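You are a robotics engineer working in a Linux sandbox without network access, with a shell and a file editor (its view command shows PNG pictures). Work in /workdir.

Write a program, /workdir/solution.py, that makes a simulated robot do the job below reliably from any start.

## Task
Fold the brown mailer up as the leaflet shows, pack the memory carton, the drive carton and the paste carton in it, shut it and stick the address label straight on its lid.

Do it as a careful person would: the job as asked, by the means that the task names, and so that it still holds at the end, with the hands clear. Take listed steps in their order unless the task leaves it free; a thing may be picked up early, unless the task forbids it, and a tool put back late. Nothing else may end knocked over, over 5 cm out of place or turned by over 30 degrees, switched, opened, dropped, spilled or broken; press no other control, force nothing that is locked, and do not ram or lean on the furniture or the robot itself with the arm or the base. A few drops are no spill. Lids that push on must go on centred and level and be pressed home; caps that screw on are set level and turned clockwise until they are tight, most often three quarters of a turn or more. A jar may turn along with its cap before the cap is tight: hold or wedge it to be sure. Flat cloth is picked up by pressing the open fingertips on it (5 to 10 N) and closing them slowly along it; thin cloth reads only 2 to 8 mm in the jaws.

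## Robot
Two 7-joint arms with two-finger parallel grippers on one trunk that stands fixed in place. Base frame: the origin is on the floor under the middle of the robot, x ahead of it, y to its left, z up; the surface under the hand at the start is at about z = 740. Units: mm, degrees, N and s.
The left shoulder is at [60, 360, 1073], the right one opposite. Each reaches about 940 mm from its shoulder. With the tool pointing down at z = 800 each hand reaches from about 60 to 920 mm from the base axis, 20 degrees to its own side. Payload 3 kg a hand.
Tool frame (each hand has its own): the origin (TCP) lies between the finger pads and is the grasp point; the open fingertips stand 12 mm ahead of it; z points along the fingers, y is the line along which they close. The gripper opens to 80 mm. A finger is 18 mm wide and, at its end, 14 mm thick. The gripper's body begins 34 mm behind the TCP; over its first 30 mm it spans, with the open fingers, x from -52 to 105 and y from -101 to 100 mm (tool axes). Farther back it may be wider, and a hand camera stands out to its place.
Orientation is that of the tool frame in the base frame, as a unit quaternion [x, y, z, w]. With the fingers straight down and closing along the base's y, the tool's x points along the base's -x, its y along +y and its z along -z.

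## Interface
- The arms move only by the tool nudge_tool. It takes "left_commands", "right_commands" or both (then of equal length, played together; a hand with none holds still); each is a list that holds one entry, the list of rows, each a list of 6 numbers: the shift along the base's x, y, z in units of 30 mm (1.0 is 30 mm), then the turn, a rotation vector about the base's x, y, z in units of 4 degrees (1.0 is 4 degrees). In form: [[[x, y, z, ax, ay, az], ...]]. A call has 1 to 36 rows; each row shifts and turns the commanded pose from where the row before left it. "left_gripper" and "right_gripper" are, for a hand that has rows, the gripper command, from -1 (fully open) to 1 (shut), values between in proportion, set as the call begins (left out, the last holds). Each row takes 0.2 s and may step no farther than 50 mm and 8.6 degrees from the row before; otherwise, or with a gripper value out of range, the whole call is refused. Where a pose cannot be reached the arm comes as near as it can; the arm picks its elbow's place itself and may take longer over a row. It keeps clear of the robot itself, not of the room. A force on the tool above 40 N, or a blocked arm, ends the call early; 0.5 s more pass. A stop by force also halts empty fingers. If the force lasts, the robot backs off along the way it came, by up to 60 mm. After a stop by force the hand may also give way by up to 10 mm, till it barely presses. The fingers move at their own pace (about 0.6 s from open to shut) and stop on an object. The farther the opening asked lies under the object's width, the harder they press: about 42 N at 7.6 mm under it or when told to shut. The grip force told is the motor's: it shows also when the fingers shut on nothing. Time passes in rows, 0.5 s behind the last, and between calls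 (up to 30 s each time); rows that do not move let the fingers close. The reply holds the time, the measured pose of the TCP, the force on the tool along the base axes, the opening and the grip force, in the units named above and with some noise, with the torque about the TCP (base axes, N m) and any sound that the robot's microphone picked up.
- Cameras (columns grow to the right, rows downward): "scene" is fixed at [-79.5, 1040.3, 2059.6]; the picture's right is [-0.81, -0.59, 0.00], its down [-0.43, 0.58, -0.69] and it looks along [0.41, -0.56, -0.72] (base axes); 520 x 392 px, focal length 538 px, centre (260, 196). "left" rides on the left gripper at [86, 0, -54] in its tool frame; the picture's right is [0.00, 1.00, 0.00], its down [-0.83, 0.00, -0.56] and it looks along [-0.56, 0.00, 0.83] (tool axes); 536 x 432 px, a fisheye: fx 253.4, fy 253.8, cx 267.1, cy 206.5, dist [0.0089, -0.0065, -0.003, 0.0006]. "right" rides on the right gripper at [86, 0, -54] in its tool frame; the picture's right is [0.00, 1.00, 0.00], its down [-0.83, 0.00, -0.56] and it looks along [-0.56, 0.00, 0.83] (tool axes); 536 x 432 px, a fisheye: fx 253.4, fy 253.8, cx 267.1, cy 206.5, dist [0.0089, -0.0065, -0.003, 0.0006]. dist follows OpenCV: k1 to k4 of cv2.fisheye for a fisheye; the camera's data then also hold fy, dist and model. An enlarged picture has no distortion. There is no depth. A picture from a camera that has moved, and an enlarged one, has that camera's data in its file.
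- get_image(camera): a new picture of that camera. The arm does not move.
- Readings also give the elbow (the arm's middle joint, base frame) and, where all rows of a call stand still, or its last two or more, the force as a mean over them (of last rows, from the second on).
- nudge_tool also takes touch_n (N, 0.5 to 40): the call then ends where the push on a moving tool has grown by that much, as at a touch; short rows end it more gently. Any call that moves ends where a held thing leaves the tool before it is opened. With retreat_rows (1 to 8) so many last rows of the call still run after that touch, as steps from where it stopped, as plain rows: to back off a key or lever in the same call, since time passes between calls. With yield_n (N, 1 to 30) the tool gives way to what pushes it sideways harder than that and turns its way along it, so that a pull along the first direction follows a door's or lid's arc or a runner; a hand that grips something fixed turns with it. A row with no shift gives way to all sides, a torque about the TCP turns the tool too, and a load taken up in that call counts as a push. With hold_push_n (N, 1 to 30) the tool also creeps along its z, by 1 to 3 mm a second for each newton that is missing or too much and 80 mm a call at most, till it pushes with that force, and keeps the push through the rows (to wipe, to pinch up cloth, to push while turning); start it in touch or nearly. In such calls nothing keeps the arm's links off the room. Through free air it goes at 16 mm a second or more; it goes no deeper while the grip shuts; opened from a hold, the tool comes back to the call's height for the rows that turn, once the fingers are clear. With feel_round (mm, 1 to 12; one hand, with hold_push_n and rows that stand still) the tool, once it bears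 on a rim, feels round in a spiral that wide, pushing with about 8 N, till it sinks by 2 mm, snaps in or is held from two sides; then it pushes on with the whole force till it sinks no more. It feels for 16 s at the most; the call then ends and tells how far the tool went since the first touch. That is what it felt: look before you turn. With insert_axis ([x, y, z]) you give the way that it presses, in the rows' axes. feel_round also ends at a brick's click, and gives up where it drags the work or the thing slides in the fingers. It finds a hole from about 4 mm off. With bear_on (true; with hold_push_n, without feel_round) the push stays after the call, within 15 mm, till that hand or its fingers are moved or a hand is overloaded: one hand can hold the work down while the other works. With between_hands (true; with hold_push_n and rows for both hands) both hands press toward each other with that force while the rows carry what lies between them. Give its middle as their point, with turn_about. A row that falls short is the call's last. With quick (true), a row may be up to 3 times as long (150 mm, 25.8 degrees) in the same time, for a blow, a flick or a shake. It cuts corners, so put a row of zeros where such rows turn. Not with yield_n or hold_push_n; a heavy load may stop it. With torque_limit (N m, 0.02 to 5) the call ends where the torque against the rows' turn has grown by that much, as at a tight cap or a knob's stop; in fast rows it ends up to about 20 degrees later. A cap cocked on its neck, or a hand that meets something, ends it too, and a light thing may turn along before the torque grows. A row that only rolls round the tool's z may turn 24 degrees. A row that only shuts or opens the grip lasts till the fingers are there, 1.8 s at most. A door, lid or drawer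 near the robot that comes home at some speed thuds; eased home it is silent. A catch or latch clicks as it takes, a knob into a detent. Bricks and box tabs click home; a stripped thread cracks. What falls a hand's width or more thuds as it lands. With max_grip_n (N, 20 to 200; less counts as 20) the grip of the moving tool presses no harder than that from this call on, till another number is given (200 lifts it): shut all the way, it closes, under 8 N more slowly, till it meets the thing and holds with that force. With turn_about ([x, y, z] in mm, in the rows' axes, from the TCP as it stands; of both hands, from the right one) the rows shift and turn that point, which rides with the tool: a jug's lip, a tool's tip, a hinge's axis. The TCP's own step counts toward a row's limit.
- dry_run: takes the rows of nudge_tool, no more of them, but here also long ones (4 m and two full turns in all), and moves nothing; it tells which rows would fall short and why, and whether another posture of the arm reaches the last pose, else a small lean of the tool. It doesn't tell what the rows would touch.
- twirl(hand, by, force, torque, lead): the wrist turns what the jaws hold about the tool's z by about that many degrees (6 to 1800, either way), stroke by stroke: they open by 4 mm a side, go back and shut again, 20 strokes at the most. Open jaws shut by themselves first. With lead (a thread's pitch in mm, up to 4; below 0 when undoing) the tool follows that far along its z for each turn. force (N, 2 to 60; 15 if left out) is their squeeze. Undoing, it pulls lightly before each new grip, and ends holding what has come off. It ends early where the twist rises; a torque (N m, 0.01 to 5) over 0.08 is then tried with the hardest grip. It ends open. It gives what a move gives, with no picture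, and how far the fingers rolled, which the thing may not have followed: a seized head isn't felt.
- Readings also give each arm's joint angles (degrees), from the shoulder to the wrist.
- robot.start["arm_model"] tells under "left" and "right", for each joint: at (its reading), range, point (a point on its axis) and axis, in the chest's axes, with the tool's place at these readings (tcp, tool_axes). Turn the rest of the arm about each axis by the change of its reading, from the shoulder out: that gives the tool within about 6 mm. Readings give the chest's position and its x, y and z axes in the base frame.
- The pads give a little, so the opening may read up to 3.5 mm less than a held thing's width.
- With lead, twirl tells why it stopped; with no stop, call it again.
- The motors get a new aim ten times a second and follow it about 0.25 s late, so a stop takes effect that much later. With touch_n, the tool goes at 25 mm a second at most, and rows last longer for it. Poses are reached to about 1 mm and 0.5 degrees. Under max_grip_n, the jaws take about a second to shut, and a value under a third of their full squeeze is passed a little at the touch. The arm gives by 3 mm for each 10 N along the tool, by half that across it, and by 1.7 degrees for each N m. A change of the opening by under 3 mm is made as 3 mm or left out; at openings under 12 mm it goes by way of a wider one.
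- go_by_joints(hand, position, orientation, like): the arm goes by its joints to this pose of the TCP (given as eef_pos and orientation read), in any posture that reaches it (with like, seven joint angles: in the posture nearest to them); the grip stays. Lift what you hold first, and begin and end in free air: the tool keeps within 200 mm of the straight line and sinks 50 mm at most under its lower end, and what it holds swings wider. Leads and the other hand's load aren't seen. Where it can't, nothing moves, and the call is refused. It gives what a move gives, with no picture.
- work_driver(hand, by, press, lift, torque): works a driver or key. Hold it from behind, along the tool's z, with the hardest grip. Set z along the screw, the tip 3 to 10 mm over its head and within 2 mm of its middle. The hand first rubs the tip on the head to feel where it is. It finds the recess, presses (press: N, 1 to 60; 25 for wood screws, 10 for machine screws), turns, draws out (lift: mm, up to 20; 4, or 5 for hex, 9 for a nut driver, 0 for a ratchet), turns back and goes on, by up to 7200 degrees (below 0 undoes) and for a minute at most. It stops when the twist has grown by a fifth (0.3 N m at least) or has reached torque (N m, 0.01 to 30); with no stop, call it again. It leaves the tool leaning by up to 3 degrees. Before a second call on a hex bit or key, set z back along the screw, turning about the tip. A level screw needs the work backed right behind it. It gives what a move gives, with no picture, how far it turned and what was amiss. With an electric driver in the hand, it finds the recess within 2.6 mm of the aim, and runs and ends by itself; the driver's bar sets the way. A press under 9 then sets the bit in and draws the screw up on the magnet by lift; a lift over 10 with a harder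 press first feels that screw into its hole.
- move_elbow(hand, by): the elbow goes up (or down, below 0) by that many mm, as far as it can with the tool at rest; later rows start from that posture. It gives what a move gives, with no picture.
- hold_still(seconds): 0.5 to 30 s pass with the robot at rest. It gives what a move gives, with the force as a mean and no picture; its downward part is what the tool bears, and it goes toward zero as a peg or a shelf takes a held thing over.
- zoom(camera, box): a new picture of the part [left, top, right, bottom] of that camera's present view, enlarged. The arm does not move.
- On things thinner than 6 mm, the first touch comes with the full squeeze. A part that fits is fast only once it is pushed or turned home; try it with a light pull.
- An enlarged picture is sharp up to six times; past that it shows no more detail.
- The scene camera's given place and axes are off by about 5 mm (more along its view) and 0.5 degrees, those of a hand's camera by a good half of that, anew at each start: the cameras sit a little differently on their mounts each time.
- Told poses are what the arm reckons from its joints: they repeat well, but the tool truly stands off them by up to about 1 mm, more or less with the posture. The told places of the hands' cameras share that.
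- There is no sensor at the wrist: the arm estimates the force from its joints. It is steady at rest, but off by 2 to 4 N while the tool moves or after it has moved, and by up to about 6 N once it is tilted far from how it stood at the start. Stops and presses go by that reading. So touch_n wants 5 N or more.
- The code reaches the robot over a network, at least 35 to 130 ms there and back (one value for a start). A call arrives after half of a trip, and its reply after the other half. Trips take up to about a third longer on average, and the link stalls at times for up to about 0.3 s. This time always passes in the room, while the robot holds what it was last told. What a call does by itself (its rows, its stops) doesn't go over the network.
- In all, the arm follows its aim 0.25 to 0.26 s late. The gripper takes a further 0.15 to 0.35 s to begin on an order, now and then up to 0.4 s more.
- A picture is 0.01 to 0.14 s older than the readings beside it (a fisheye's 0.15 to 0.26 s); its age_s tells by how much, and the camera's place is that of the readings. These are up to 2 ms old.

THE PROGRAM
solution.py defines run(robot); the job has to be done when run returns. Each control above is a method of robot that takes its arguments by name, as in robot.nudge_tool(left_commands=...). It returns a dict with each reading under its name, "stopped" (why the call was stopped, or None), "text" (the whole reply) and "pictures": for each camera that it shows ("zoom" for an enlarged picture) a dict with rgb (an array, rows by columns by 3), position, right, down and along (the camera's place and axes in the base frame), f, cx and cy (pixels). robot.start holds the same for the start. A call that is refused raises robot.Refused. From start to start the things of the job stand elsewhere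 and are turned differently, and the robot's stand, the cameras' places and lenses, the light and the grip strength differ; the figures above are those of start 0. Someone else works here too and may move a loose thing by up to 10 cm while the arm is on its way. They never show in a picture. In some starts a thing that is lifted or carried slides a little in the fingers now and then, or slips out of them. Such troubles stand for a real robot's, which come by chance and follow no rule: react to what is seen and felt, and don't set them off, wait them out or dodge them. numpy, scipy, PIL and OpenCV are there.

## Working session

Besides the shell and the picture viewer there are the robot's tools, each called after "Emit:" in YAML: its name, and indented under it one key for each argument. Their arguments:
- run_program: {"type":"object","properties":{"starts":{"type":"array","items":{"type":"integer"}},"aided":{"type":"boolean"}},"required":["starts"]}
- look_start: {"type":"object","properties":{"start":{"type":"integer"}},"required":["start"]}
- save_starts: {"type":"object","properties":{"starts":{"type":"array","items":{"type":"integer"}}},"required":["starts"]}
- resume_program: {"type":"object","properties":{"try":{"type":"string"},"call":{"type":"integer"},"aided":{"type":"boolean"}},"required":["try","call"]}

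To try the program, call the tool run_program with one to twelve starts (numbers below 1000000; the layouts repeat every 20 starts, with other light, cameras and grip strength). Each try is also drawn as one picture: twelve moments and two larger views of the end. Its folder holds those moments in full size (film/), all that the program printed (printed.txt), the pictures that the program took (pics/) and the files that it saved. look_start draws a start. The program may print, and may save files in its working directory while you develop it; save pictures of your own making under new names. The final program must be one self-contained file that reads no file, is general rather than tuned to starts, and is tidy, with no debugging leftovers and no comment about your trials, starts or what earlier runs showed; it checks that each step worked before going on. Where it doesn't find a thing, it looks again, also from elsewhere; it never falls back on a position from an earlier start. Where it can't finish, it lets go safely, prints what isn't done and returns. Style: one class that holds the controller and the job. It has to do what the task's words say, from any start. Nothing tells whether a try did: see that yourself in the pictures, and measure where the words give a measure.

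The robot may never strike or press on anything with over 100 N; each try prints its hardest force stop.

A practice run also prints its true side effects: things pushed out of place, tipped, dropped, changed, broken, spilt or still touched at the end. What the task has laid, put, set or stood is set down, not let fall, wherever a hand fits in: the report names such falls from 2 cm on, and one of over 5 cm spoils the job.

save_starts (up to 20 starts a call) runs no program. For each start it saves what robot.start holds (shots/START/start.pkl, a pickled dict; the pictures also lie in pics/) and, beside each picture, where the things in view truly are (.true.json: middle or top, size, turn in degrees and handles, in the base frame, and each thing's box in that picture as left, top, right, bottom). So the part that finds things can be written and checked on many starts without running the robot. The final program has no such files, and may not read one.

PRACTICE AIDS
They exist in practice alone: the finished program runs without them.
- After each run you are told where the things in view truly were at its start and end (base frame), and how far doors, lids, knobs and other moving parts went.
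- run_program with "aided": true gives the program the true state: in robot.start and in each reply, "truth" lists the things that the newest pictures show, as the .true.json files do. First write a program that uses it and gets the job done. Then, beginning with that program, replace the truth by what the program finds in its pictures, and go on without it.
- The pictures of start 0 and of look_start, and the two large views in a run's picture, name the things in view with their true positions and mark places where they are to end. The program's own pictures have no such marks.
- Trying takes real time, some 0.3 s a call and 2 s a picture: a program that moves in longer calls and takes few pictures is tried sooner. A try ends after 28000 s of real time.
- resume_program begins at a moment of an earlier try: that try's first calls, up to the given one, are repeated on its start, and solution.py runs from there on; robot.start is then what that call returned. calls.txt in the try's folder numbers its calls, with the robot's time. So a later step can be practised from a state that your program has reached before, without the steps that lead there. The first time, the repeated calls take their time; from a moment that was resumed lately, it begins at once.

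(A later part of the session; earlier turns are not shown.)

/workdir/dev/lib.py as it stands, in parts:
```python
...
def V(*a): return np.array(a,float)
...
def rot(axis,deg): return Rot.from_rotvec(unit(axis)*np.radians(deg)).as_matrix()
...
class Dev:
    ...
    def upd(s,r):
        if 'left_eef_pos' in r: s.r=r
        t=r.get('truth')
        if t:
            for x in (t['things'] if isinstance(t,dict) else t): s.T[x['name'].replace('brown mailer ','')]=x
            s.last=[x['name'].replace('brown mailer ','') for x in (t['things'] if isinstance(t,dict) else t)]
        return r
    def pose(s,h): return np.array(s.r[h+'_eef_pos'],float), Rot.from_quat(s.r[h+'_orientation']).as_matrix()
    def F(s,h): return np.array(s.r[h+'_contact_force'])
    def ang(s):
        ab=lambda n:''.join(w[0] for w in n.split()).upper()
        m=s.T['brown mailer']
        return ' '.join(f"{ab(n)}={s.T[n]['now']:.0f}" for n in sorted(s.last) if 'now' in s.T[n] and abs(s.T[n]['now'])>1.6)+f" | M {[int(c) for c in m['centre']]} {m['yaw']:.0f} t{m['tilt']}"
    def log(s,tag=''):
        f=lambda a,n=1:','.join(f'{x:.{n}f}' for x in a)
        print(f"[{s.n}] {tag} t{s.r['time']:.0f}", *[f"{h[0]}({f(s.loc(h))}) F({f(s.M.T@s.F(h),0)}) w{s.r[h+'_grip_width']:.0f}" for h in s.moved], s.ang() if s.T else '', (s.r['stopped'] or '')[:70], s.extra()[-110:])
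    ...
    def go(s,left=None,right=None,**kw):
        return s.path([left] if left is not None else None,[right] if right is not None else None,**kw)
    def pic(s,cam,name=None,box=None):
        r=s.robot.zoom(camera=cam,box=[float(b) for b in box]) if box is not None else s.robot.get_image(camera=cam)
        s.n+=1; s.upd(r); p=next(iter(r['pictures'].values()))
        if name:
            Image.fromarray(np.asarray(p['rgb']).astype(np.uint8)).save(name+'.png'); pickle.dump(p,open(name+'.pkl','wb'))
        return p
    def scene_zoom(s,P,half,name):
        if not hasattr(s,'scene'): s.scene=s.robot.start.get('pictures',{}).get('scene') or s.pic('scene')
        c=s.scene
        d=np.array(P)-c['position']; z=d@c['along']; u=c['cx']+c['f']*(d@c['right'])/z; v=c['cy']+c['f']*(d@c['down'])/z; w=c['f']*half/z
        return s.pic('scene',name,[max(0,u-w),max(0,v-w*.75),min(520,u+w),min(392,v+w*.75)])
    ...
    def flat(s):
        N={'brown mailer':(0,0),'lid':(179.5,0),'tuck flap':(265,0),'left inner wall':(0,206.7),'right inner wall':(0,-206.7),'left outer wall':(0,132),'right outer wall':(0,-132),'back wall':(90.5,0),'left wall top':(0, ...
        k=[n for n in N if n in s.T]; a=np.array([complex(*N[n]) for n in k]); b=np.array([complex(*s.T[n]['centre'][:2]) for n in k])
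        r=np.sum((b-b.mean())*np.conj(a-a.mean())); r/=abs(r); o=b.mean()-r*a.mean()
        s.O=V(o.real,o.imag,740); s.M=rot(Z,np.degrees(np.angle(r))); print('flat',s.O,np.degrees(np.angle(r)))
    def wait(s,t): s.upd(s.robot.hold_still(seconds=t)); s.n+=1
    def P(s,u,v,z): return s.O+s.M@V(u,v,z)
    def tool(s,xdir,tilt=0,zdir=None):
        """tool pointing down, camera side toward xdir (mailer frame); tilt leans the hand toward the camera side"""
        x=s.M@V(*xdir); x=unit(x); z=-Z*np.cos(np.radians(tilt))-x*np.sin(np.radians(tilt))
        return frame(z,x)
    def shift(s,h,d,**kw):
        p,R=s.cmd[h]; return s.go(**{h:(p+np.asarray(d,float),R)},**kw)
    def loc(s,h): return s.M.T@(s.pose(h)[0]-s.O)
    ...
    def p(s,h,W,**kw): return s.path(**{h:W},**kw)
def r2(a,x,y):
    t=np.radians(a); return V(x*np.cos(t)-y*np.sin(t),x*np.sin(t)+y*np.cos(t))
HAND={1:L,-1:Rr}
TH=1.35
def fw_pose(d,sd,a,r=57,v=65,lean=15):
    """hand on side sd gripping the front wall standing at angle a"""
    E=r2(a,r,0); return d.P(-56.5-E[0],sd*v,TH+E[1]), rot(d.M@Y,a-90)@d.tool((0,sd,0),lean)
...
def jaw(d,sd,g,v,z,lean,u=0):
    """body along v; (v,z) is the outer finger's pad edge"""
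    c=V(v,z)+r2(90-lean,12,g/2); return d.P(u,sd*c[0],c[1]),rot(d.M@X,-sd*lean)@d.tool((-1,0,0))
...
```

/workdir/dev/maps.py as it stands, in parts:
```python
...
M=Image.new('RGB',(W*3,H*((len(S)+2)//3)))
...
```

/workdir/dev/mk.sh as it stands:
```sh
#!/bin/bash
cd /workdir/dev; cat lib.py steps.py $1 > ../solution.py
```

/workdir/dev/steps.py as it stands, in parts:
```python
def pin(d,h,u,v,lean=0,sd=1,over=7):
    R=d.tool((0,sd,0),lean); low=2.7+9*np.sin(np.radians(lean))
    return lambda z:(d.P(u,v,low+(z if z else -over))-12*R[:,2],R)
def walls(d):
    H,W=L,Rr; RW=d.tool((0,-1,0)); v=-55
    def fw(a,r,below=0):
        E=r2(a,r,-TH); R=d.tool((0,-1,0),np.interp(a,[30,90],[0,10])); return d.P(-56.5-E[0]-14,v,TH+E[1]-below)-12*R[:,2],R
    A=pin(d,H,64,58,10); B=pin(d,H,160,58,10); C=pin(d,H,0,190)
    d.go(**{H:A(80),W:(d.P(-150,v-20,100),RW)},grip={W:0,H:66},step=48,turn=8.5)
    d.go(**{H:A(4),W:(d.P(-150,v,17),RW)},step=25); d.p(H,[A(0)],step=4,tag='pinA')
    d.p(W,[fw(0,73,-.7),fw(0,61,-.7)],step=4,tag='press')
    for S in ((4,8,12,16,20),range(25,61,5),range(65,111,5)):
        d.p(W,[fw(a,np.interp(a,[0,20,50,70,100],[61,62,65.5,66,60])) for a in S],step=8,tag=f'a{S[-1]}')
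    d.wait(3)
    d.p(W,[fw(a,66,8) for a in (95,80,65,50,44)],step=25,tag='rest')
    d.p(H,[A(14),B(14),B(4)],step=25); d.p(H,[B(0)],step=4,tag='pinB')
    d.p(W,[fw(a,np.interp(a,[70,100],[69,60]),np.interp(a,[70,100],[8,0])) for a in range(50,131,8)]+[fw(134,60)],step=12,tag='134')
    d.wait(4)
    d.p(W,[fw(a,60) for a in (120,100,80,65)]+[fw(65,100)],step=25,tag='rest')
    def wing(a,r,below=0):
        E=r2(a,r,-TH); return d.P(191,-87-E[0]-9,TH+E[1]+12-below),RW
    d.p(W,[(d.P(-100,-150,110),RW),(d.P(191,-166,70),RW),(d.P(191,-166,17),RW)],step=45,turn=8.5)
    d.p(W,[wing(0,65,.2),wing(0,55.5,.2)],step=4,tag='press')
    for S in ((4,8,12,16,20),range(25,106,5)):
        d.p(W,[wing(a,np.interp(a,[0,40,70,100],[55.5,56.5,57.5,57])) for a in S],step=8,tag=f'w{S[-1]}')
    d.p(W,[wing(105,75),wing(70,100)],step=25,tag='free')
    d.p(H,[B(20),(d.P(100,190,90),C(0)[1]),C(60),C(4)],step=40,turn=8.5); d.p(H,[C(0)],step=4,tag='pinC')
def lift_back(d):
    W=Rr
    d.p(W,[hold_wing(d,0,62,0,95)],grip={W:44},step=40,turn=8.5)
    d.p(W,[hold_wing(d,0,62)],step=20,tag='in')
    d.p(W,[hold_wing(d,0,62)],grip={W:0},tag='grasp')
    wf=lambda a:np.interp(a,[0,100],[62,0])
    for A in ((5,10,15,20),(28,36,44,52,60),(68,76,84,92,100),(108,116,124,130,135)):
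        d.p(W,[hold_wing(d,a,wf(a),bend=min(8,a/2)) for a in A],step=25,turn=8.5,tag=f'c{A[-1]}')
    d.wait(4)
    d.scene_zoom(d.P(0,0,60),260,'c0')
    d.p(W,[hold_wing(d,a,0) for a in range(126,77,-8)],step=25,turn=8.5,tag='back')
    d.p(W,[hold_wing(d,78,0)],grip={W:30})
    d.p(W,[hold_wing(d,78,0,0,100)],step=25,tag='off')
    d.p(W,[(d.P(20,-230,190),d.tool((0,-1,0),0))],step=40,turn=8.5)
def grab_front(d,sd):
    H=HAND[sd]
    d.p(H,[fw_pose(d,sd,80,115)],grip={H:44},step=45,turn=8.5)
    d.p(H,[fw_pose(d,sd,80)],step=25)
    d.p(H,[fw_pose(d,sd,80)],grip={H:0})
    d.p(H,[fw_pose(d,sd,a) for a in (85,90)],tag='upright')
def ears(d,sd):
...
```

```bash
cd /workdir; cat runs/021_start14/printed.txt | cut -c1-190; tail -32 runs/021_start14/calls.txt | cut -c1-150; cat dev/e13.py; ls runs/021_start14 runs/021_start14/pics; cat runs/020_start14/printed.txt | cut -c1-190
```

```text
[1] lean t129 r(-68.6,-65.2,57.3) F(-1,-2,2) w3 FW=77 LFE=75 LIW=4 LOW=47 LWT=34 | M [512, 47, 742] -77 t0  
[3] s3 t135 l(-0.3,80.4,73.8) F(-0,2,-0) w58 FW=77 LFE=97 LIW=18 LOW=89 LWT=74 | M [512, 47, 742] -77 t0  
[4] s5 t136 l(-0.1,80.7,52.2) F(1,2,2) w40 FW=77 LFE=91 LIW=75 LOW=89 LWT=62 | M [512, 47, 741] -77 t0  
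[5] s6 t137 l(0.0,86.7,50.5) F(1,-3,6) w25 FW=77 LFE=89 LIW=100 LOW=89 LWT=56 | M [512, 46, 741] -77 t0  
[6] pinch t138 l(-0.5,94.7,47.3) F(-2,5,6) w8 FW=78 LFE=90 LIW=123 LOW=90 LWT=56 | M [511, 47, 742] -77 t0  
['stopped', 'text', 'time', 'left_eef_pos', 'left_orientation', 'left_contact_force', 'left_mean force', 'left_wrist_torque', 'left_grip_width', 'left_finger_force', 'left_joint angles', 'le
 angles: [12.8, 27.3, 20.4, 142.2, -17.2, -4.8, -57.5]
right_elbow: [262.0, -285.0, 1317.9]
left joints allow a turn about the tool's z of: [290.0, -120.0]
chest position: [-0.0, -0.1, 1072.9]
chest axes: [[1.0, 0.0, 0.0002], [0.0, 1.0, 0.0], [-0.0002, 0.0, 1.0]]
stops so far: 1, the hardest at 46 N
[10] open16 t141 l(-0.9,92.5,48.9) F(-3,-2,4) w17 FW=78 LFE=90 LIW=121 LOW=90 LWT=44 | M [510, 49, 742] -77 t0  
[11] up t142 r(-58.3,-64.3,60.9) F(-9,-0,6) w5 FW=79 LFE=90 LIW=120 LOW=90 LWT=48 | M [515, 51, 743] -75 t1  
[12] pinch t145 l(0.9,96.9,48.1) F(4,6,2) w9 FW=80 LFE=90 LIW=123 LOW=90 LWT=56 | M [516, 51, 743] -75 t1  
[13] open t147 l(1.8,97.3,48.1) F(-1,1,0) w30 FW=89 LFE=90 LIW=108 LOW=89 LWT=58 | M [512, 48, 742] -77 t0  
[14] up t148 l(-0.4,93.9,96.8) F(-0,1,-1) w30 FW=90 LFE=86 LIW=72 LOW=51 LWT=44 | M [512, 47, 741] -77 t0  
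[16] press t151 l(-0.4,93.7,83.4) F(-4,4,14) w0 FW=90 LFE=87 LIW=76 LOW=42 LWT=46 | M [511, 47, 741] -77 t0  
[18] off t152 l(-0.7,94.4,107.2) F(1,1,-1) w0 FW=90 LFE=86 LIW=72 LOW=42 LWT=45 | M [511, 47, 741] -77 t0  
40 107.5 s nudge_tool
41 109.1 s nudge_tool
42 110.5 s nudge_tool
43 111.8 s nudge_tool
44 113.4 s nudge_tool
45 115.2 s nudge_tool
46 117.3 s nudge_tool
47 118.6 s nudge_tool
48 123.2 s hold_still
49 123.2 s get_image
50 123.3 s zoom
51 125.2 s nudge_tool
52 127.2 s nudge_tool
53 128.1 s nudge_tool
54 129.3 s nudge_tool
55 131.4 s nudge_tool
56 134.6 s nudge_tool
57 135.9 s nudge_tool
58 137.0 s nudge_tool
59 138.3 s nudge_tool
60 138.4 s get_image
61 138.7 s get_image
62 138.9 s zoom
63 141.0 s nudge_tool
64 142.5 s nudge_tool
65 144.7 s nudge_tool
66 147.3 s nudge_tool
67 148.4 s nudge_tool
68 149.6 s nudge_tool
69 150.8 s nudge_tool
70 150.9 s get_image
71 152.3 s nudge_tool
def run(robot):
    d=Dev(robot); d.mailer(); sd=1; W,H=HAND[sd],HAND[-sd]
    J=lambda *a:jaw(d,sd,*a)
    d.p(H,[fw_pose(d,-sd,a) for a in (83,77)],tag='lean')
    d.p(W,[J(58,240,120,35),J(58,215,50,45)],step=30)
    d.p(W,[J(58,150,38,45),J(58,124,44,42),J(58,112,49,30),J(58,104,52,20)],step=12,tag='s3')
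    d.p(W,[J(40,103,48,10),J(40,101,38,3)],grip={W:40},step=8,tag='s5')
    d.p(W,[J(24,101,35,0)],grip={W:24},step=8,tag='s6')
    d.p(W,[J(10,99.6,34,0)]*4,grip={W:0},tag='pinch'); print([k for k in d.r]); print(d.r['text'][-300:])
    d.pic(W,'a0'); d.scene_zoom(d.P(-20,70,50),90,'a1')
    d.p(W,[J(10,99.6,34,0)]*4,grip={W:16},tag='open16')
    d.p(H,[fw_pose(d,-sd,a) for a in (80,83,86,88,90)],step=3,tag='up')
    d.p(W,[J(10,99.6,34,0)]*4,grip={W:0},tag='pinch')
    d.p(W,[d.cmd[W]]*4,grip={W:30},tag='open')
    d.p(W,[J(0,94.6,85,0)],tag='up')
    d.p(W,[J(0,94.6,75,0)]*3,grip={W:0})
    d.p(W,[J(0,94.6,66,0)],step=3,tag='press')
    d.pic(W,'a2')
    d.p(W,[J(0,94.6,95,0)],step=10,tag='off')
runs/021_start14:
a0.pkl
a0.png
a1.pkl
a1.png
a2.pkl
a2.png
calls.txt
film
film.png
pics
printed.txt
solution.py

runs/021_start14/pics:
083_left.json
083_left.png
084_scene.json
084_scene.png
085_zoom.json
085_zoom.png
094_left.json
094_left.png
[1] fork t112 l(-0.9,189.3,57.0) F(-1,1,-1) w21 FW=90 LFE=75 LIW=7 LOW=3 LWT=49 | M [511, 47, 742] -77 t0  
[2] grasp t113 l(-0.9,189.0,57.0) F(-0,0,-1) w3 FW=90 LFE=75 LIW=10 LOW=3 LWT=55 | M [511, 48, 742] -77 t0  
[3] carry(35, 86) t115 l(-0.5,159.1,98.2) F(1,2,0) w3 FW=89 LFE=84 LIW=4 LOW=33 LWT=48 | M [511, 48, 743] -77 t1  
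[4] carry(70, 103) t117 l(-0.4,108.6,123.0) F(-1,3,-0) w3 FW=90 LFE=88 LIW=2 LOW=70 LWT=31 | M [511, 48, 742] -77 t1  
[5] carry(91, 110) t119 l(-0.0,77.8,124.6) F(-1,3,0) w3 FW=90 LFE=90 LOW=90 LWT=20 | M [511, 48, 742] -77 t1  
[8] back t125 l(-0.8,148.1,112.7) F(-1,0,-1) w3 FW=90 LFE=87 LIW=2 LOW=52 LWT=27 | M [511, 48, 742] -77 t0  
[9] open t127 l(-0.7,148.2,112.5) F(-1,0,-0) w58 FW=90 LFE=86 LIW=4 LOW=48 LWT=34 | M [511, 48, 742] -77 t0  
[10] rest t128 l(-0.2,155.6,160.6) F(0,1,-0) w58 FW=90 LFE=86 LIW=4 LOW=47 LWT=34 | M [511, 48, 742] -77 t0  
[12] s1 t132 l(-0.8,137.1,66.4) F(-1,-0,4) w58 FW=90 LFE=88 LIW=11 LOW=62 LWT=76 | M [511, 48, 742] -77 t0  
[13] s2 t134 l(-0.0,92.3,73.5) F(-1,2,2) w58 FW=90 LFE=90 LIW=11 LOW=90 LWT=71 | M [511, 47, 742] -77 t0  
[14] s3 t135 l(-0.2,80.7,73.4) F(-0,2,1) w58 FW=90 LFE=90 LIW=12 LOW=90 LWT=78 | M [511, 48, 742] -77 t0  
[16] s4 t136 l(-0.3,84.9,64.1) F(1,2,1) w40 FW=90 LFE=90 LIW=18 LOW=90 LWT=99 | M [511, 48, 741] -77 t0  
[17] s5 t137 l(-0.0,81.2,51.4) F(0,1,6) w40 FW=90 LFE=90 LIW=34 LOW=90 LWT=100 | M [510, 48, 741] -77 t0  
[18] s6 t138 l(-0.3,88.4,47.3) F(-2,1,1) w24 FW=90 LFE=90 LIW=57 LOW=90 LWT=99 | M [510, 48, 742] -77 t0  
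[20] pinch t141 l(0.7,94.8,49.1) F(1,3,6) w9 FW=90 LFE=90 LIW=108 LOW=90 LWT=72 | M [511, 47, 742] -77 t0  
[22] open t144 l(1.0,94.8,49.2) F(-1,2,-2) w50 FW=90 LFE=90 LIW=101 LOW=90 LWT=79 | M [511, 48, 742] -77 t0  
[23] openH t146 r(-56.8,-64.4,58.8) F(-1,0,-1) w50 FW=90 LFE=90 LIW=100 LOW=90 LWT=79 | M [511, 48, 742] -77 t0  
[24] up t147 l(-0.5,94.6,135.7) F(1,2,1) w50 FW=90 LFE=90 LIW=100 LOW=90 LWT=79 | M [511, 48, 742] -77 t0  
```

```bash
cd /workdir; cat > dev/e16.py <<'E'
def run(robot):
    d=Dev(robot); d.O=V(511.5,47.3,740); d.M=rot(Z,13); sd=1; W,H=HAND[sd],HAND[-sd]
    J=lambda *a:jaw(d,sd,*a)
    d.p(H,[d.cmd[H]]*3,grip={H:44},tag='relH')
    d.p(H,[fw_pose(d,-sd,77,120)],tag='offH')
    d.p(W,[J(10,99.6,34,0)]*3,grip={W:13},tag='open13')
    for z in (28,25,22,19):
        d.p(W,[J(10,99.6,z,0)],step=2,tag=f'down{z}'); print(d.r['text'][-100:] if 'sound' in d.r['text'] or 'click' in d.r['text'] else '')
    d.p(W,[J(10,99.6,19,0)]*3,grip={W:0},tag='pinch'); print([k for k in d.r if 'left' not in k and 'right' not in k])
    d.pic(W,'a0')
    d.p(W,[J(10,99.6,19,0)]*3,grip={W:40},tag='open')
    d.p(W,[J(10,99.6,85,0)],tag='up')
    d.wait(3); d.log('rest')
    d.pic(W,'a1')
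E
dev/mk.sh e16.py
```

```text
(no output)
```

Emit:
resume_program:
  try: "021_start14"
  call: 59
  aided: true

```text
start 14: the program ran to its end; ended at 156 s after 13 calls; force stops 0; side effects: parcel left inner is still touched; picture: runs/028_start14/film.png
truly, at the start (base frame, mm): brown mailer middle [451.0, 35.0, 741.0], turned -82.0 degrees; memory carton middle [798.0, -246.0, 748.0], turned 85.0 degrees; brown mailer inside top [455.0, 36.0, 743.0], turned -82.0 degrees; drive carton middle [484.0, -247.0, 748.0], turned 158.0 degrees; paste carton middle [646.0, -228.0, 748.0], turned -40.0 degrees; address label middle [600.0, 312.0, 815.0], turned -72.0 degrees; brown mailer right inner wall middle [481.0, -169.0, 741.0], turned to 0.0 degrees (shut 90.0, open 0.0); brown mailer left lid wing middle [613.0, 172.0, 741.0], turned to 0.0 degrees (shut 90.0, open 0.0); brown mailer left back ear middle [522.0, 167.0, 741.0], turned to 0.0 degrees (shut 90.0, open 0.0); label feeder middle [639.0, 325.0, 777.0], turned -72.0 degrees; brown mailer right wall top middle [475.0, -133.0, 741.0], turned to 0.0 degrees (shut 90.0, open 0.0); brown mailer lid middle [629.0, 61.0, 741.0], turned to -0.0 degrees (shut 90.0, open 0.0); brown mailer back wall middle [541.0, 48.0, 741.0], turned to -0.0 degrees (shut 90.0, open 0.0); brown mailer tuck flap middle [713.0, 73.0, 741.0], turned to -0.0 degrees (shut 90.0, open 0.0); brown mailer right outer wall middle [470.0, -96.0, 741.0], turned to -0.0 degrees (shut 90.0, open 0.0); brown mailer left outer wall middle [432.0, 166.0, 741.0], turned to -0.0 degrees (shut 90.0, open 0.0)
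truly, at the end (base frame, mm): brown mailer middle [509.0, 45.0, 741.0], turned -76.0 degrees; memory carton middle [798.0, -246.0, 748.0], turned 85.0 degrees; brown mailer inside top [513.0, 46.0, 743.0], turned -76.0 degrees; drive carton middle [484.0, -247.0, 748.0], turned 158.0 degrees; paste carton middle [646.0, -228.0, 748.0], turned -40.0 degrees; address label middle [600.0, 312.0, 815.0], turned -72.0 degrees; brown mailer left inner wall middle [487.0, 135.0, 811.0], turned to 69.4 degrees (shut 90.0, open 0.0); brown mailer left wall top middle [478.0, 168.0, 806.0], turned to 42.7 degrees (shut 90.0, open 0.0); brown mailer left outer wall middle [482.0, 155.0, 772.0], turned to 63.7 degrees (shut 90.0, open 0.0); brown mailer left front ear middle [448.0, 131.0, 778.0], turned to 82.5 degrees (shut 90.0, open 0.0); brown mailer right front ear middle [477.0, -87.0, 774.0], turned to -0.7 degrees (shut 90.0, open 0.0); brown mailer front wall middle [448.0, 29.0, 775.0], turned to 79.3 degrees (shut 90.0, open 0.0); brown mailer left back ear middle [566.0, 183.0, 742.0], turned to 1.1 degrees (shut 90.0, open 0.0); brown mailer back wall middle [597.0, 67.0, 741.0], turned to -0.0 degrees (shut 90.0, open 0.0); brown mailer right outer wall middle [541.0, -84.0, 742.0], turned to 0.1 degrees (shut 90.0, open 0.0); brown mailer right wall top middle [550.0, -120.0, 742.0], turned to 0.2 degrees (shut 90.0, open 0.0)
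truly, parts that move: brown mailer right inner wall turns from 90 (shut) to 0 (open) degrees: 0 at the start, 0 to 0 on the way, -0 at the end; brown mailer left lid wing turns from 90 (shut) to 0 (open) degrees: 0 at the start, 0 to 1.4 on the way, 1.2 at the end; brown mailer left back ear turns from 90 (shut) to 0 (open) degrees: 0 at the start, 0 to 1.4 on the way, 1.1 at the end; brown mailer right wall top turns from 90 (shut) to 0 (open) degrees: 0 at the start, 0 to 0.2 on the way, 0.2 at the end; brown mailer lid turns from 90 (shut) to 0 (open) degrees: -0 at the start, -0 to -0 on the way, -0 at the end; brown mailer back wall turns from 90 (shut) to 0 (open) degrees: -0 at the start, -0 to -0 on the way, -0 at the end; brown mailer tuck flap turns from 90 (shut) to 0 (open) degrees: -0 at the start, -0 to -0 on the way, -0 at the end; brown mailer right outer wall turns from 90 (shut) to 0 (open) degrees: -0 at the start, -0.3 to 0.6 on the way, 0.1 at the end
[1] relH t140 r(-69.4,-64.0,57.8) F(1,1,-2) w44 FW=78 LFE=90 LIW=123 LOW=90 LWT=56 | M [511, 47, 741] -77 t0  
[2] offH t142 r(-83.9,-65.5,117.9) F(-0,1,-0) w44 FW=79 LFE=90 LIW=123 LOW=90 LWT=56 | M [511, 46, 741] -77 t0  
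[3] open13 t143 l(0.5,94.4,45.8) F(1,4,5) w14 FW=79 LFE=90 LIW=122 LOW=90 LWT=48 | M [512, 49, 741] -77 t0  
[4] down28 t144 l(0.8,94.6,42.0) F(-1,3,7) w14 FW=80 LFE=90 LIW=122 LOW=90 LWT=50 | M [512, 49, 741] -77 t0  

[5] down25 t145 l(0.8,93.3,40.3) F(-4,3,13) w14 FW=80 LFE=90 LIW=121 LOW=90 LWT=51 | M [512, 48, 741] -77 t0  

[6] down22 t146 l(0.9,93.4,40.1) F(-4,2,17) w14 FW=80 LFE=90 LIW=120 LOW=90 LWT=53 | M [512, 48, 742] -77 t0  

[7] down19 t147 l(1.0,93.4,39.9) F(-4,4,25) w14 FW=80 LFE=90 LIW=118 LOW=90 LWT=55 | M [513, 48, 741] -77 t0  

[8] pinch t149 l(1.5,92.9,39.7) F(-4,4,23) w9 FW=81 LFE=90 LIW=122 LOW=90 LWT=58 | M [514, 45, 742] -77 t0  
['stopped', 'text', 'time', 'chest position', 'chest axes', 'stops so far', 'truth', 'pictures']
  !! 10 left err 9.3 0.5 
[10] open t151 l(1.5,92.9,40.0) F(-2,0,2) w40 FW=81 LFE=89 LIW=101 LOW=89 LWT=57 | M [513, 47, 742] -77 t0  
  !! 11 left err 10.3 0.2 
[11] up t152 l(-1.5,95.8,86.9) F(1,2,0) w40 FW=79 LFE=82 LIW=69 LOW=64 LWT=43 | M [509, 45, 741] -76 t0  
[12] rest t156 l(-1.5,95.9,86.8) F(0,2,1) w40 FW=79 LFE=82 LIW=69 LOW=64 LWT=43 | M [509, 45, 741] -76 t0
```

```bash
cd /workdir; cat > dev/e17.py <<'E'
def run(robot):
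    d=Dev(robot); d.flat(); H,W=L,Rr
    A=pin(d,H,20,58,5,over=10)
    def mk(kind):
        if kind=='outer': R=d.tool((0,-1,0)); off=V(-14,0,12); g=0
        if kind=='side': R=d.tool((-1,0,0)); off=V(-9,0,12); g=0
        if kind=='pad': R=rot(d.M@Y,-3)@d.tool((0,-1,0)); off=rot(Y,-3)@V(40,0,12)+V(0,0,.7); g=80
        def f(a,r,up=0):
            E=r2(a,r,-TH); return d.P(*(V(-56.5-E[0],-65,TH+E[1]+up)+off)),R
        return f,g
    f,g=mk('outer')
    d.go(**{H:A(80),W:f(0,85,80)},grip={W:0,H:80},step=48,turn=8.5)
    d.go(**{H:A(4)},step=25); d.p(H,[A(0)],step=4,tag='pin')
    try:
      for kind in ('outer','pad','side'):
        f,g=mk(kind)
        d.p(W,[f(0,80,30)],grip={W:g},step=40,turn=8.5)
        d.p(W,[f(0,76,5),f(0,76,.2)],step=10,tag=kind)
        for r in (67,65,62):
            d.p(W,[f(0,r,.2)],step=4); F=d.M.T@d.F(W); p0=d.loc(W)
            d.p(W,[f(a,r) for a in (4,8,12,16)],step=8); F1=d.M.T@d.F(W); p1=d.loc(W)
            print(kind,r,'F',F,F1,'du',round(p0[0]-(d.M.T@(f(0,r)[0]-d.O))[0],1),'z',round(p0[2],1),round(p1[2],1),d.ang())
            d.p(W,[f(16,78),f(0,76,5),f(0,76,.2)],step=10)
      try:
        d.upd(robot.nudge_tool(right_commands=[[[0]*6]*8],hold_push_n=10,insert_axis=list(d.M@X))); d.log('hp'); print(d.r['text'][:100])
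      except robot.Refused as e: print('REF',e)
    except SystemExit: pass
E
dev/mk.sh e17.py; python3 dev/maps.py hands 0 1 2 3 4 5 6 7 8
```

```text
(no output)
```

Emit:
run_program:
  starts: [14]
  aided: true

```text
start 14: the program ran to its end; ended at 55 s after 37 calls; force stops 0; side effects: parcel is still touched; parcel front is still touched; parcel back is still touched; picture: runs/029_start14/film.png
truly, at the start (base frame, mm): brown mailer middle [451.0, 35.0, 741.0], turned -82.0 degrees; memory carton middle [798.0, -246.0, 748.0], turned 85.0 degrees; brown mailer inside top [455.0, 36.0, 743.0], turned -82.0 degrees; drive carton middle [484.0, -247.0, 748.0], turned 158.0 degrees; paste carton middle [646.0, -228.0, 748.0], turned -40.0 degrees; address label middle [600.0, 312.0, 815.0], turned -72.0 degrees; brown mailer right inner wall middle [481.0, -169.0, 741.0], turned to 0.0 degrees (shut 90.0, open 0.0); brown mailer left lid wing middle [613.0, 172.0, 741.0], turned to 0.0 degrees (shut 90.0, open 0.0); brown mailer left back ear middle [522.0, 167.0, 741.0], turned to 0.0 degrees (shut 90.0, open 0.0); label feeder middle [639.0, 325.0, 777.0], turned -72.0 degrees; brown mailer right wall top middle [475.0, -133.0, 741.0], turned to 0.0 degrees (shut 90.0, open 0.0); brown mailer lid middle [629.0, 61.0, 741.0], turned to -0.0 degrees (shut 90.0, open 0.0); brown mailer back wall middle [541.0, 48.0, 741.0], turned to -0.0 degrees (shut 90.0, open 0.0); brown mailer tuck flap middle [713.0, 73.0, 741.0], turned to -0.0 degrees (shut 90.0, open 0.0); brown mailer right outer wall middle [470.0, -96.0, 741.0], turned to -0.0 degrees (shut 90.0, open 0.0); brown mailer left outer wall middle [432.0, 166.0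, 741.0], turned to -0.0 degrees (shut 90.0, open 0.0)
truly, at the end (base frame, mm): brown mailer middle [456.0, 34.0, 741.0], turned -80.0 degrees; memory carton middle [798.0, -246.0, 748.0], turned 85.0 degrees; brown mailer inside top [460.0, 35.0, 743.0], turned -80.0 degrees; drive carton middle [484.0, -247.0, 748.0], turned 158.0 degrees; paste carton middle [646.0, -228.0, 748.0], turned -40.0 degrees; address label middle [600.0, 312.0, 815.0], turned -72.0 degrees; brown mailer right front ear middle [389.0, -99.0, 742.0], turned to 0.1 degrees (shut 90.0, open 0.0); brown mailer front wall middle [367.0, 19.0, 741.0], turned to -0.0 degrees (shut 90.0, open 0.0); brown mailer left outer wall middle [434.0, 165.0, 742.0], turned to 0.0 degrees (shut 90.0, open 0.0); brown mailer back wall middle [545.0, 50.0, 741.0], turned to 0.0 degrees (shut 90.0, open 0.0); brown mailer left back ear middle [523.0, 168.0, 742.0], turned to 0.0 degrees (shut 90.0, open 0.0); brown mailer left wall top middle [427.0, 202.0, 742.0], turned to -0.0 degrees (shut 90.0, open 0.0); brown mailer left front ear middle [348.0, 137.0, 741.0], turned to 0.0 degrees (shut 90.0, open 0.0); brown mailer left inner wall middle [421.0, 238.0, 742.0], turned to -0.0 degrees (shut 90.0, open 0.0); brown mailer right outer wall middle [479.0, -96.0, 742.0], turned to 0.0 degrees (shut 90.0, open 0.0); brown mailer left lid wing middle [614.0, 176.0, 742.0], turned to 0.0 degrees (shut 90.0, open 0.0)
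truly, parts that move: brown mailer right inner wall turns from 90 (shut) to 0 (open) degrees: 0 at the start, 0 to 0 on the way, 0 at the end; brown mailer left lid wing turns from 90 (shut) to 0 (open) degrees: 0 at the start, 0 to 0 on the way, 0 at the end; brown mailer left back ear turns from 90 (shut) to 0 (open) degrees: 0 at the start, 0 to 0 on the way, 0 at the end; brown mailer right wall top turns from 90 (shut) to 0 (open) degrees: 0 at the start, 0 to 0 on the way, -0 at the end; brown mailer lid turns from 90 (shut) to 0 (open) degrees: -0 at the start, -0 to -0 on the way, -0 at the end; brown mailer back wall turns from 90 (shut) to 0 (open) degrees: -0 at the start, -0 to -0 on the way, 0 at the end; brown mailer tuck flap turns from 90 (shut) to 0 (open) degrees: -0 at the start, -0 to -0 on the way, -0 at the end; brown mailer right outer wall turns from 90 (shut) to 0 (open) degrees: -0 at the start, -0 to -0 on the way, 0 at the end
flat [451.1  35.1 740. ] 8.24544157750264
[3] pin t6 l(20.2,58.9,15.3) F(-6,6,24) w80  | M [451, 35, 741] -82 t0  
[5] outer t8 r(-146.8,-65.2,12.7) F(-0,-1,0) w0  | M [451, 35, 741] -82 t0  
outer 67 F [ 0.3  0.5 -1.2] [ 0.8 -0.  -1.8] du -0.9 z 12.4 31.0  | M [451, 35, 741] -82 t0
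outer 65 F [-4.4 -1.6  1.2] [ 0.2 -0.5 -2.1] du -1.8 z 12.8 30.3  | M [452, 35, 741] -82 t0
outer 62 F [-6.  -2.1  2. ] [-3.4  0.6 -3.3] du -2.4 z 12.3 27.5 FW=13 | M [454, 35, 741] -81 t0
[16] pad t23 r(-93.9,-65.0,15.8) F(1,-0,0) w80  | M [454, 35, 741] -81 t0  
pad 67 F [ 0.4 -0.8 -0.1] [1.3 0.8 0. ] du 0.0 z 15.7 33.8  | M [454, 35, 741] -81 t0
pad 65 F [-0.4 -0.2 -0.4] [ 0.4  0.1 -1.2] du -0.1 z 15.1 33.5  | M [454, 35, 741] -81 t0
pad 62 F [-4.3 -0.7  0. ] [ 0.8  0.5 -0.7] du -2.4 z 14.5 32.4  | M [455, 34, 741] -81 t0
[27] side t40 r(-141.0,-65.6,12.8) F(0,-0,1) w0  | M [455, 34, 741] -81 t0  
side 67 F [-0.4  0.1 -0.5] [ 0.5  0.3 -1.1] du 0.3 z 13.1 31.4  | M [455, 34, 741] -81 t0
side 65 F [-0.3  0.9 -1. ] [ 0.6 -0.1 -0.9] du 0.6 z 13.0 30.7  | M [455, 34, 741] -81 t0
side 62 F [-5.7  1.4  0.2] [-4.1  1.1 -2.8] du -1.3 z 13.0 27.9 FW=11 | M [455, 34, 741] -81 t0
[36] hp t55 r(-126.5,-66.6,12.5) F(-9,-1,3) w0  | M [456, 34, 741] -80 t0  
time: 54.7
left_eef_pos: [465.7, 95.8, 755.5]
left_orientation: [0.649, 0.759, -0.028, 0.034]
left_c
```

View /tmp/z.png

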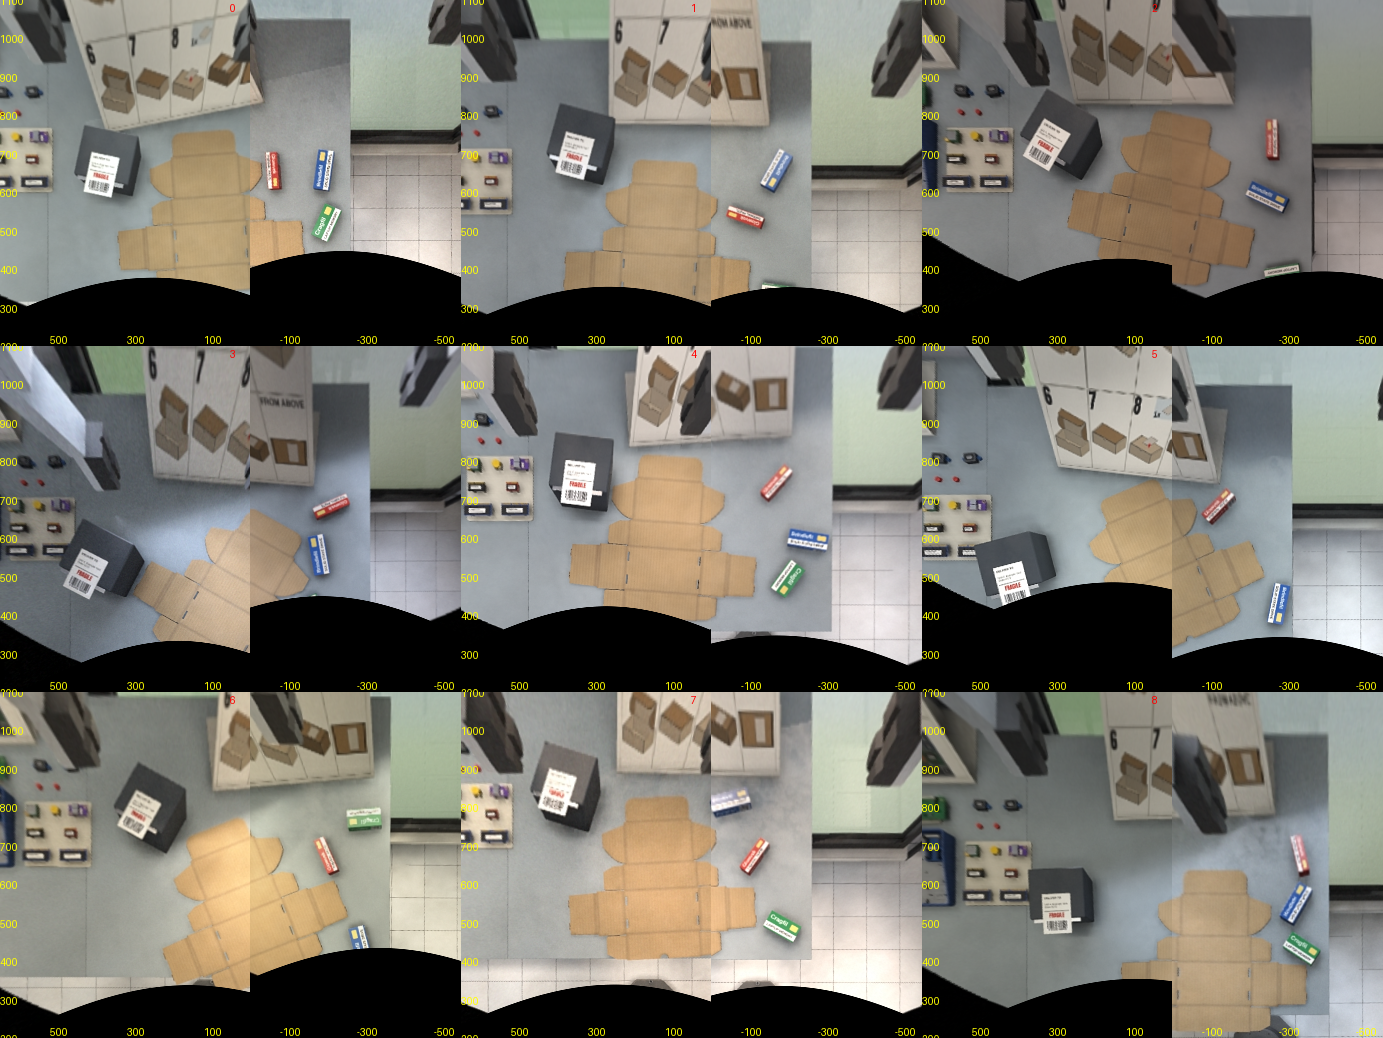

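```bash
cd /workdir; python3 - <<'E'
import re
s=open('dev/steps.py').read()
i=s.index('def walls(d)'); j=s.index('def lift_back(d)')
new='''def planar(d,h):
    p,R=d.pose(h); return (p+12*R[:,2])*V(1,1,0),np.degrees(np.arctan2(R[1,1],R[0,1]))
def attach(d,h): d.att=(h,*planar(d,h),d.O.copy(),d.M.copy())
def follow(d):
    h,p0,y0,O,M=d.att; p,y=planar(d,h); Q=rot(Z,y-y0); d.O=p+Q@(O-p0); d.M=Q@M
def where(d): return f"est {d.O[0]:.1f} {d.O[1]:.1f} {np.degrees(np.arctan2(d.M[1,0],d.M[0,0]))-90:.1f}"
def push(d,h,axis,force,rises,tag=''):
    d.upd(d.robot.nudge_tool(**{h+'_commands':[[[0,0,z/30,0,0,0] for z in rises]]},hold_push_n=force,insert_axis=[float(x) for x in axis])); d.n+=1; d.moved=(h,)
    d.cmd[h]=(d.pose(h)[0],d.cmd[h][1])
    if tag: d.log(tag)
    return -d.F(h)@axis
def edge_lift(d,h,pose,inward,r,top,force=9):
    """pose(a,r,up): the finger at the edge of a flap standing at angle a"""
    d.p(h,[pose(0,r+7,6),pose(0,r+7,-.5)],step=14)
    push(d,h,d.M@inward,force,[0,0,0,.3,.3,.3,0],'edge')
    f=push(d,h,d.M@inward,force,[0,1,1.5,2,2.5,3,3,3,3],'lift'); follow(d)
    if f<3.5: raise SystemExit
    a0=np.degrees(np.arcsin(19/r)); r0=r-(d.pose(h)[0]-pose(a0,r)[0])@(d.M@inward)/np.cos(np.radians(a0)); print('r0',round(r0,1),where(d))
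    d.p(h,[pose(a,np.interp(a,[a0,50,70,100],[r0-1,r-3.5,r-2.5,r-3])) for a in range(25,top+1,5)],step=8,tag='arc')
def set_pin(d,h,A):
    d.p(h,[A(4)],step=30); d.p(h,[A(0)],step=4,tag='pin'); attach(d,h)
def raise_wing(d):
    H,W=L,Rr; RW=d.tool((0,-1,0)); B=pin(d,H,180,45,10,over=8)
    def wing(a,r,up=0):
        E=r2(a,r,-TH); return d.P(191,-87-E[0]-9,TH+E[1]+12+up),RW
    d.go(**{H:B(70),W:wing(0,67,70)},grip={W:0,H:66},step=48,turn=8.5)
    set_pin(d,H,B)
    edge_lift(d,W,wing,Y,60,105)
    d.wait(2)
    d.p(W,[wing(105,75),wing(70,100)],step=25,tag='free'); follow(d)
    C=pin(d,H,0,192,over=9)
    d.p(H,[B(20),(d.P(100,150,90),C(0)[1]),C(40)],step=40,turn=8.5,grip={H:80}); set_pin(d,H,C)
def raise_front(d):
    W=Rr; RW=d.tool((0,-1,0))
    def fw(a,r,up=0):
        E=r2(a,r,-TH); return d.P(-56.5-E[0]-14,60,TH+E[1]+12+up),RW
    d.p(W,[(d.P(-150,-100,130),RW),fw(0,76,60)],grip={W:0},step=45,turn=8.5)
    edge_lift(d,W,fw,X,69,100); follow(d)
    d.p(W,[fw(a,60) for a in (108,116,124,130,135)],step=10,tag='over')
    d.wait(4)
    d.p(W,[fw(a,60) for a in (120,100,80,65)]+[fw(70,100)],step=25,tag='rest'); follow(d); print(where(d))
'''
open('dev/steps.py','w').write(s[:i]+new+s[j:])
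E
cat > dev/e18.py <<'E'
def run(robot):
    d=Dev(robot); d.flat()
    try:
        raise_wing(d); lift_back(d); follow(d); raise_front(d)
        d.shift(L,V(0,0,80),step=40); grab_front(d,-1)
        d.scene_zoom(d.P(0,0,60),260,'c1')
    except SystemExit: pass
E
dev/mk.sh e18.py
```

```text
(no output)
```

Emit:
run_program:
  starts: [14]
  aided: true

```text
start 14: the program ran to its end; ended at 80 s after 39 calls; force stops 0; side effects: parcel front is still touched; picture: runs/030_start14/film.png
truly, at the start (base frame, mm): brown mailer middle [451.0, 35.0, 741.0], turned -82.0 degrees; memory carton middle [798.0, -246.0, 748.0], turned 85.0 degrees; brown mailer inside top [455.0, 36.0, 743.0], turned -82.0 degrees; drive carton middle [484.0, -247.0, 748.0], turned 158.0 degrees; paste carton middle [646.0, -228.0, 748.0], turned -40.0 degrees; address label middle [600.0, 312.0, 815.0], turned -72.0 degrees; brown mailer right inner wall middle [481.0, -169.0, 741.0], turned to 0.0 degrees (shut 90.0, open 0.0); brown mailer left lid wing middle [613.0, 172.0, 741.0], turned to 0.0 degrees (shut 90.0, open 0.0); brown mailer left back ear middle [522.0, 167.0, 741.0], turned to 0.0 degrees (shut 90.0, open 0.0); label feeder middle [639.0, 325.0, 777.0], turned -72.0 degrees; brown mailer right wall top middle [475.0, -133.0, 741.0], turned to 0.0 degrees (shut 90.0, open 0.0); brown mailer lid middle [629.0, 61.0, 741.0], turned to -0.0 degrees (shut 90.0, open 0.0); brown mailer back wall middle [541.0, 48.0, 741.0], turned to -0.0 degrees (shut 90.0, open 0.0); brown mailer tuck flap middle [713.0, 73.0, 741.0], turned to -0.0 degrees (shut 90.0, open 0.0); brown mailer right outer wall middle [470.0, -96.0, 741.0], turned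 to -0.0 degrees (shut 90.0, open 0.0); brown mailer left outer wall middle [432.0, 166.0, 741.0], turned to -0.0 degrees (shut 90.0, open 0.0)
truly, at the end (base frame, mm): brown mailer middle [459.0, 34.0, 741.0], turned -81.0 degrees; memory carton middle [798.0, -246.0, 748.0], turned 85.0 degrees; brown mailer inside top [463.0, 34.0, 743.0], turned -81.0 degrees; drive carton middle [484.0, -248.0, 748.0], turned 159.0 degrees; paste carton middle [646.0, -228.0, 748.0], turned -40.0 degrees; address label middle [600.0, 312.0, 815.0], turned -72.0 degrees; brown mailer right front ear middle [421.0, -94.0, 774.0], turned to 0.2 degrees (shut 90.0, open 0.0); brown mailer front wall middle [403.0, 25.0, 775.0], turned to 89.7 degrees (shut 90.0, open 0.0); brown mailer left inner wall middle [427.0, 238.0, 742.0], turned to 0.4 degrees (shut 90.0, open 0.0); brown mailer left wall top middle [433.0, 202.0, 742.0], turned to -0.4 degrees (shut 90.0, open 0.0); brown mailer left front ear middle [384.0, 144.0, 774.0], turned to 0.2 degrees (shut 90.0, open 0.0); brown mailer left outer wall middle [438.0, 165.0, 742.0], turned to 0.1 degrees (shut 90.0, open 0.0); brown mailer right outer wall middle [479.0, -97.0, 742.0], turned to 0.4 degrees (shut 90.0, open 0.0); brown mailer left back ear middle [507.0, 163.0, 772.0], turned to -1.2 degrees (shut 90.0, open 0.0); brown mailer left lid wing middle [533.0, 159.0, 859.0], turned to 5.6 degrees (shut 90.0, open 0.0); brown mailer right wall top middle [485.0, -134.0, 742.0], turned to -0.0 degrees (shut 90.0, open 0.0)
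truly, parts that move: brown mailer right inner wall turns from 90 (shut) to 0 (open) degrees: 0 at the start, 0 to 0 on the way, -0 at the end; brown mailer left lid wing turns from 90 (shut) to 0 (open) degrees: 0 at the start, -2.9 to 5.6 on the way, 5.6 at the end; brown mailer left back ear turns from 90 (shut) to 0 (open) degrees: 0 at the start, -1.2 to 0.1 on the way, -1.2 at the end; brown mailer right wall top turns from 90 (shut) to 0 (open) degrees: 0 at the start, 0 to 0 on the way, -0 at the end; brown mailer lid turns from 90 (shut) to 0 (open) degrees: -0 at the start, -0.6 to 13.2 on the way, 0.1 at the end; brown mailer back wall turns from 90 (shut) to 0 (open) degrees: -0 at the start, -0 to 73.9 on the way, 72.9 at the end; brown mailer tuck flap turns from 90 (shut) to 0 (open) degrees: -0 at the start, -0 to 0.1 on the way, 0.1 at the end; brown mailer right outer wall turns from 90 (shut) to 0 (open) degrees: -0 at the start, -0.1 to 0.4 on the way, 0.4 at the end
flat [451.1  35.1 740. ] 8.24544157750264
[3] pin t6 l(181.1,46.2,16.1) F(-4,2,18) w66  | M [451, 35, 742] -82 t0  
[5] edge t9 r(190.8,-154.6,12.3) F(1,-6,3) w0  | M [451, 35, 742] -82 t0  
[6] lift t12 r(190.9,-151.8,30.2) F(1,-6,-1) w0 RLW=17 | M [452, 35, 742] -82 t0  
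r0 58.9 est 451.5 35.3 -81.7
  !! 7 right err 3.9 0.2 
[7] arc t16 r(191.2,-79.2,70.7) F(0,-0,3) w0 RLW=107 | M [452, 35, 742] -82 t0  
[9] free t20 r(190.9,-131.9,106.0) F(1,0,-1) w0 RLW=58 | M [452, 35, 742] -82 t0  
[12] pin t24 l(1.5,191.5,14.7) F(-4,6,26) w80 RLW=58 | M [452, 35, 742] -82 t0  
[14] in t28 r(190.6,-110.1,41.3) F(-1,1,-1) w44 RLW=58 | M [452, 35, 742] -82 t0  
[15] grasp t30 r(189.9,-109.4,42.3) F(-1,3,1) w3 RLW=61 | M [452, 35, 742] -82 t0  
[16] c20 t31 r(161.2,-118.8,86.3) F(0,2,-0) w3 BW=14 L=13 RLW=48 | M [450, 34, 745] -82 t1  
[17] c60 t34 r(96.8,-131.5,128.3) F(0,0,-1) w3 L=12 RLW=24 | M [450, 34, 742] -82 t0  
[18] c100 t36 r(22.4,-135.2,132.2) F(-4,-0,9) w3 L=10 | M [450, 34, 742] -82 t0  
[19] c135 t38 r(-46.8,-134.6,89.6) F(-6,-6,6) w3 LLW=-3 | M [452, 34, 741] -82 t0  
[22] back t45 r(83.9,-134.4,133.9) F(-1,1,8) w3 LLW=5 | M [453, 34, 742] -82 t0  
[24] off t47 r(84.4,-188.6,130.4) F(-3,3,-0) w30 LLW=5 RLW=16 | M [453, 34, 742] -82 t0  
[28] edge t57 r(-136.3,57.9,10.4) F(-7,-1,-1) w0 BW=74 LLW=5 | M [455, 35, 742] -81 t0  
[29] lift t60 r(-133.6,58.4,28.5) F(-6,-3,-2) w0 BW=74 FW=8 LIW=4 LLW=5 LOW=-5 LWT=3 | M [456, 36, 752] -81 t2  
r0 67.7 est 456.1 35.2 -80.8
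[30] arc t64 r(-58.3,59.6,79.8) F(-3,-1,-1) w0 BW=73 FW=96 LLW=6 LOW=2 | M [463, 37, 745] -79 t2  
  !! 31 right err 5.7 0.5 
[31] over t66 r(-25.5,61.7,60.9) F(-1,2,2) w0 BW=73 FW=132 LLW=6 | M [463, 36, 742] -79 t0  
  !! 33 right err 3.8 0.3 
[33] rest t72 r(-107.1,58.4,103.6) F(1,-1,-1) w0 BW=73 FW=75 LLW=6 | M [463, 36, 742] -79 t0  
est 457.3 34.1 -80.8
[38] upright t80 r(-56.1,-64.6,60.2) F(-1,1,4) w3 FW=90 LLW=6 | M [459, 34, 742] -81 t0
```

```bash
cd /workdir; python3 - <<'E'
s=open('dev/steps.py').read()
s=s.replace("d.cmd[h]=(d.pose(h)[0],d.cmd[h][1])\n    if tag","d.cmd[h]=(d.pose(h)[0]+axis*force*.35,d.cmd[h][1])\n    if tag")
s=s.replace("[r0-1,r-3.5,r-2.5,r-3]","[r0-3.5,r-5,r-4,r-4]")
s=s.replace("C=pin(d,H,0,192,over=9)","C=pin(d,H,0,200,5,over=9)")
s=s.replace("edge_lift(d,W,fw,X,69,100)","edge_lift(d,W,fw,X,69,100,12)")
s+='''def lift_inner(d,sd):
    W=HAND[sd]; RW=d.tool((-1,0,0))
    def iw(a,r,up=0):
        E=V(169.7,TH)+r2(a,r,-TH); return d.P(0,sd*(E[0]+14),E[1]+12+up),RW
    d.p(W,[iw(0,78,100),iw(0,78,30)],grip={W:0},step=45,turn=8.5)
    edge_lift(d,W,iw,-sd*Y,70.8,110)
    d.wait(1)
    d.p(W,[iw(110,85),iw(60,100)],step=25,tag='free')
def from_grip(d,sd):
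    attach(d,HAND[sd])
'''
open('dev/steps.py','w').write(s)
E
cat > dev/e19.py <<'E'
def run(robot):
    d=Dev(robot); d.O=V(458.5,34.3,740); d.M=rot(Z,9.2); attach(d,Rr)
    try:
        d.p(L,[(d.P(20,230,130),d.tool((0,1,0),10))],step=40)
        ears(d,1)
        d.scene_zoom(d.P(0,0,60),160,'c1')
        lift_inner(d,1)
    except SystemExit: pass
E
dev/mk.sh e19.py
```

```text
(no output)
```

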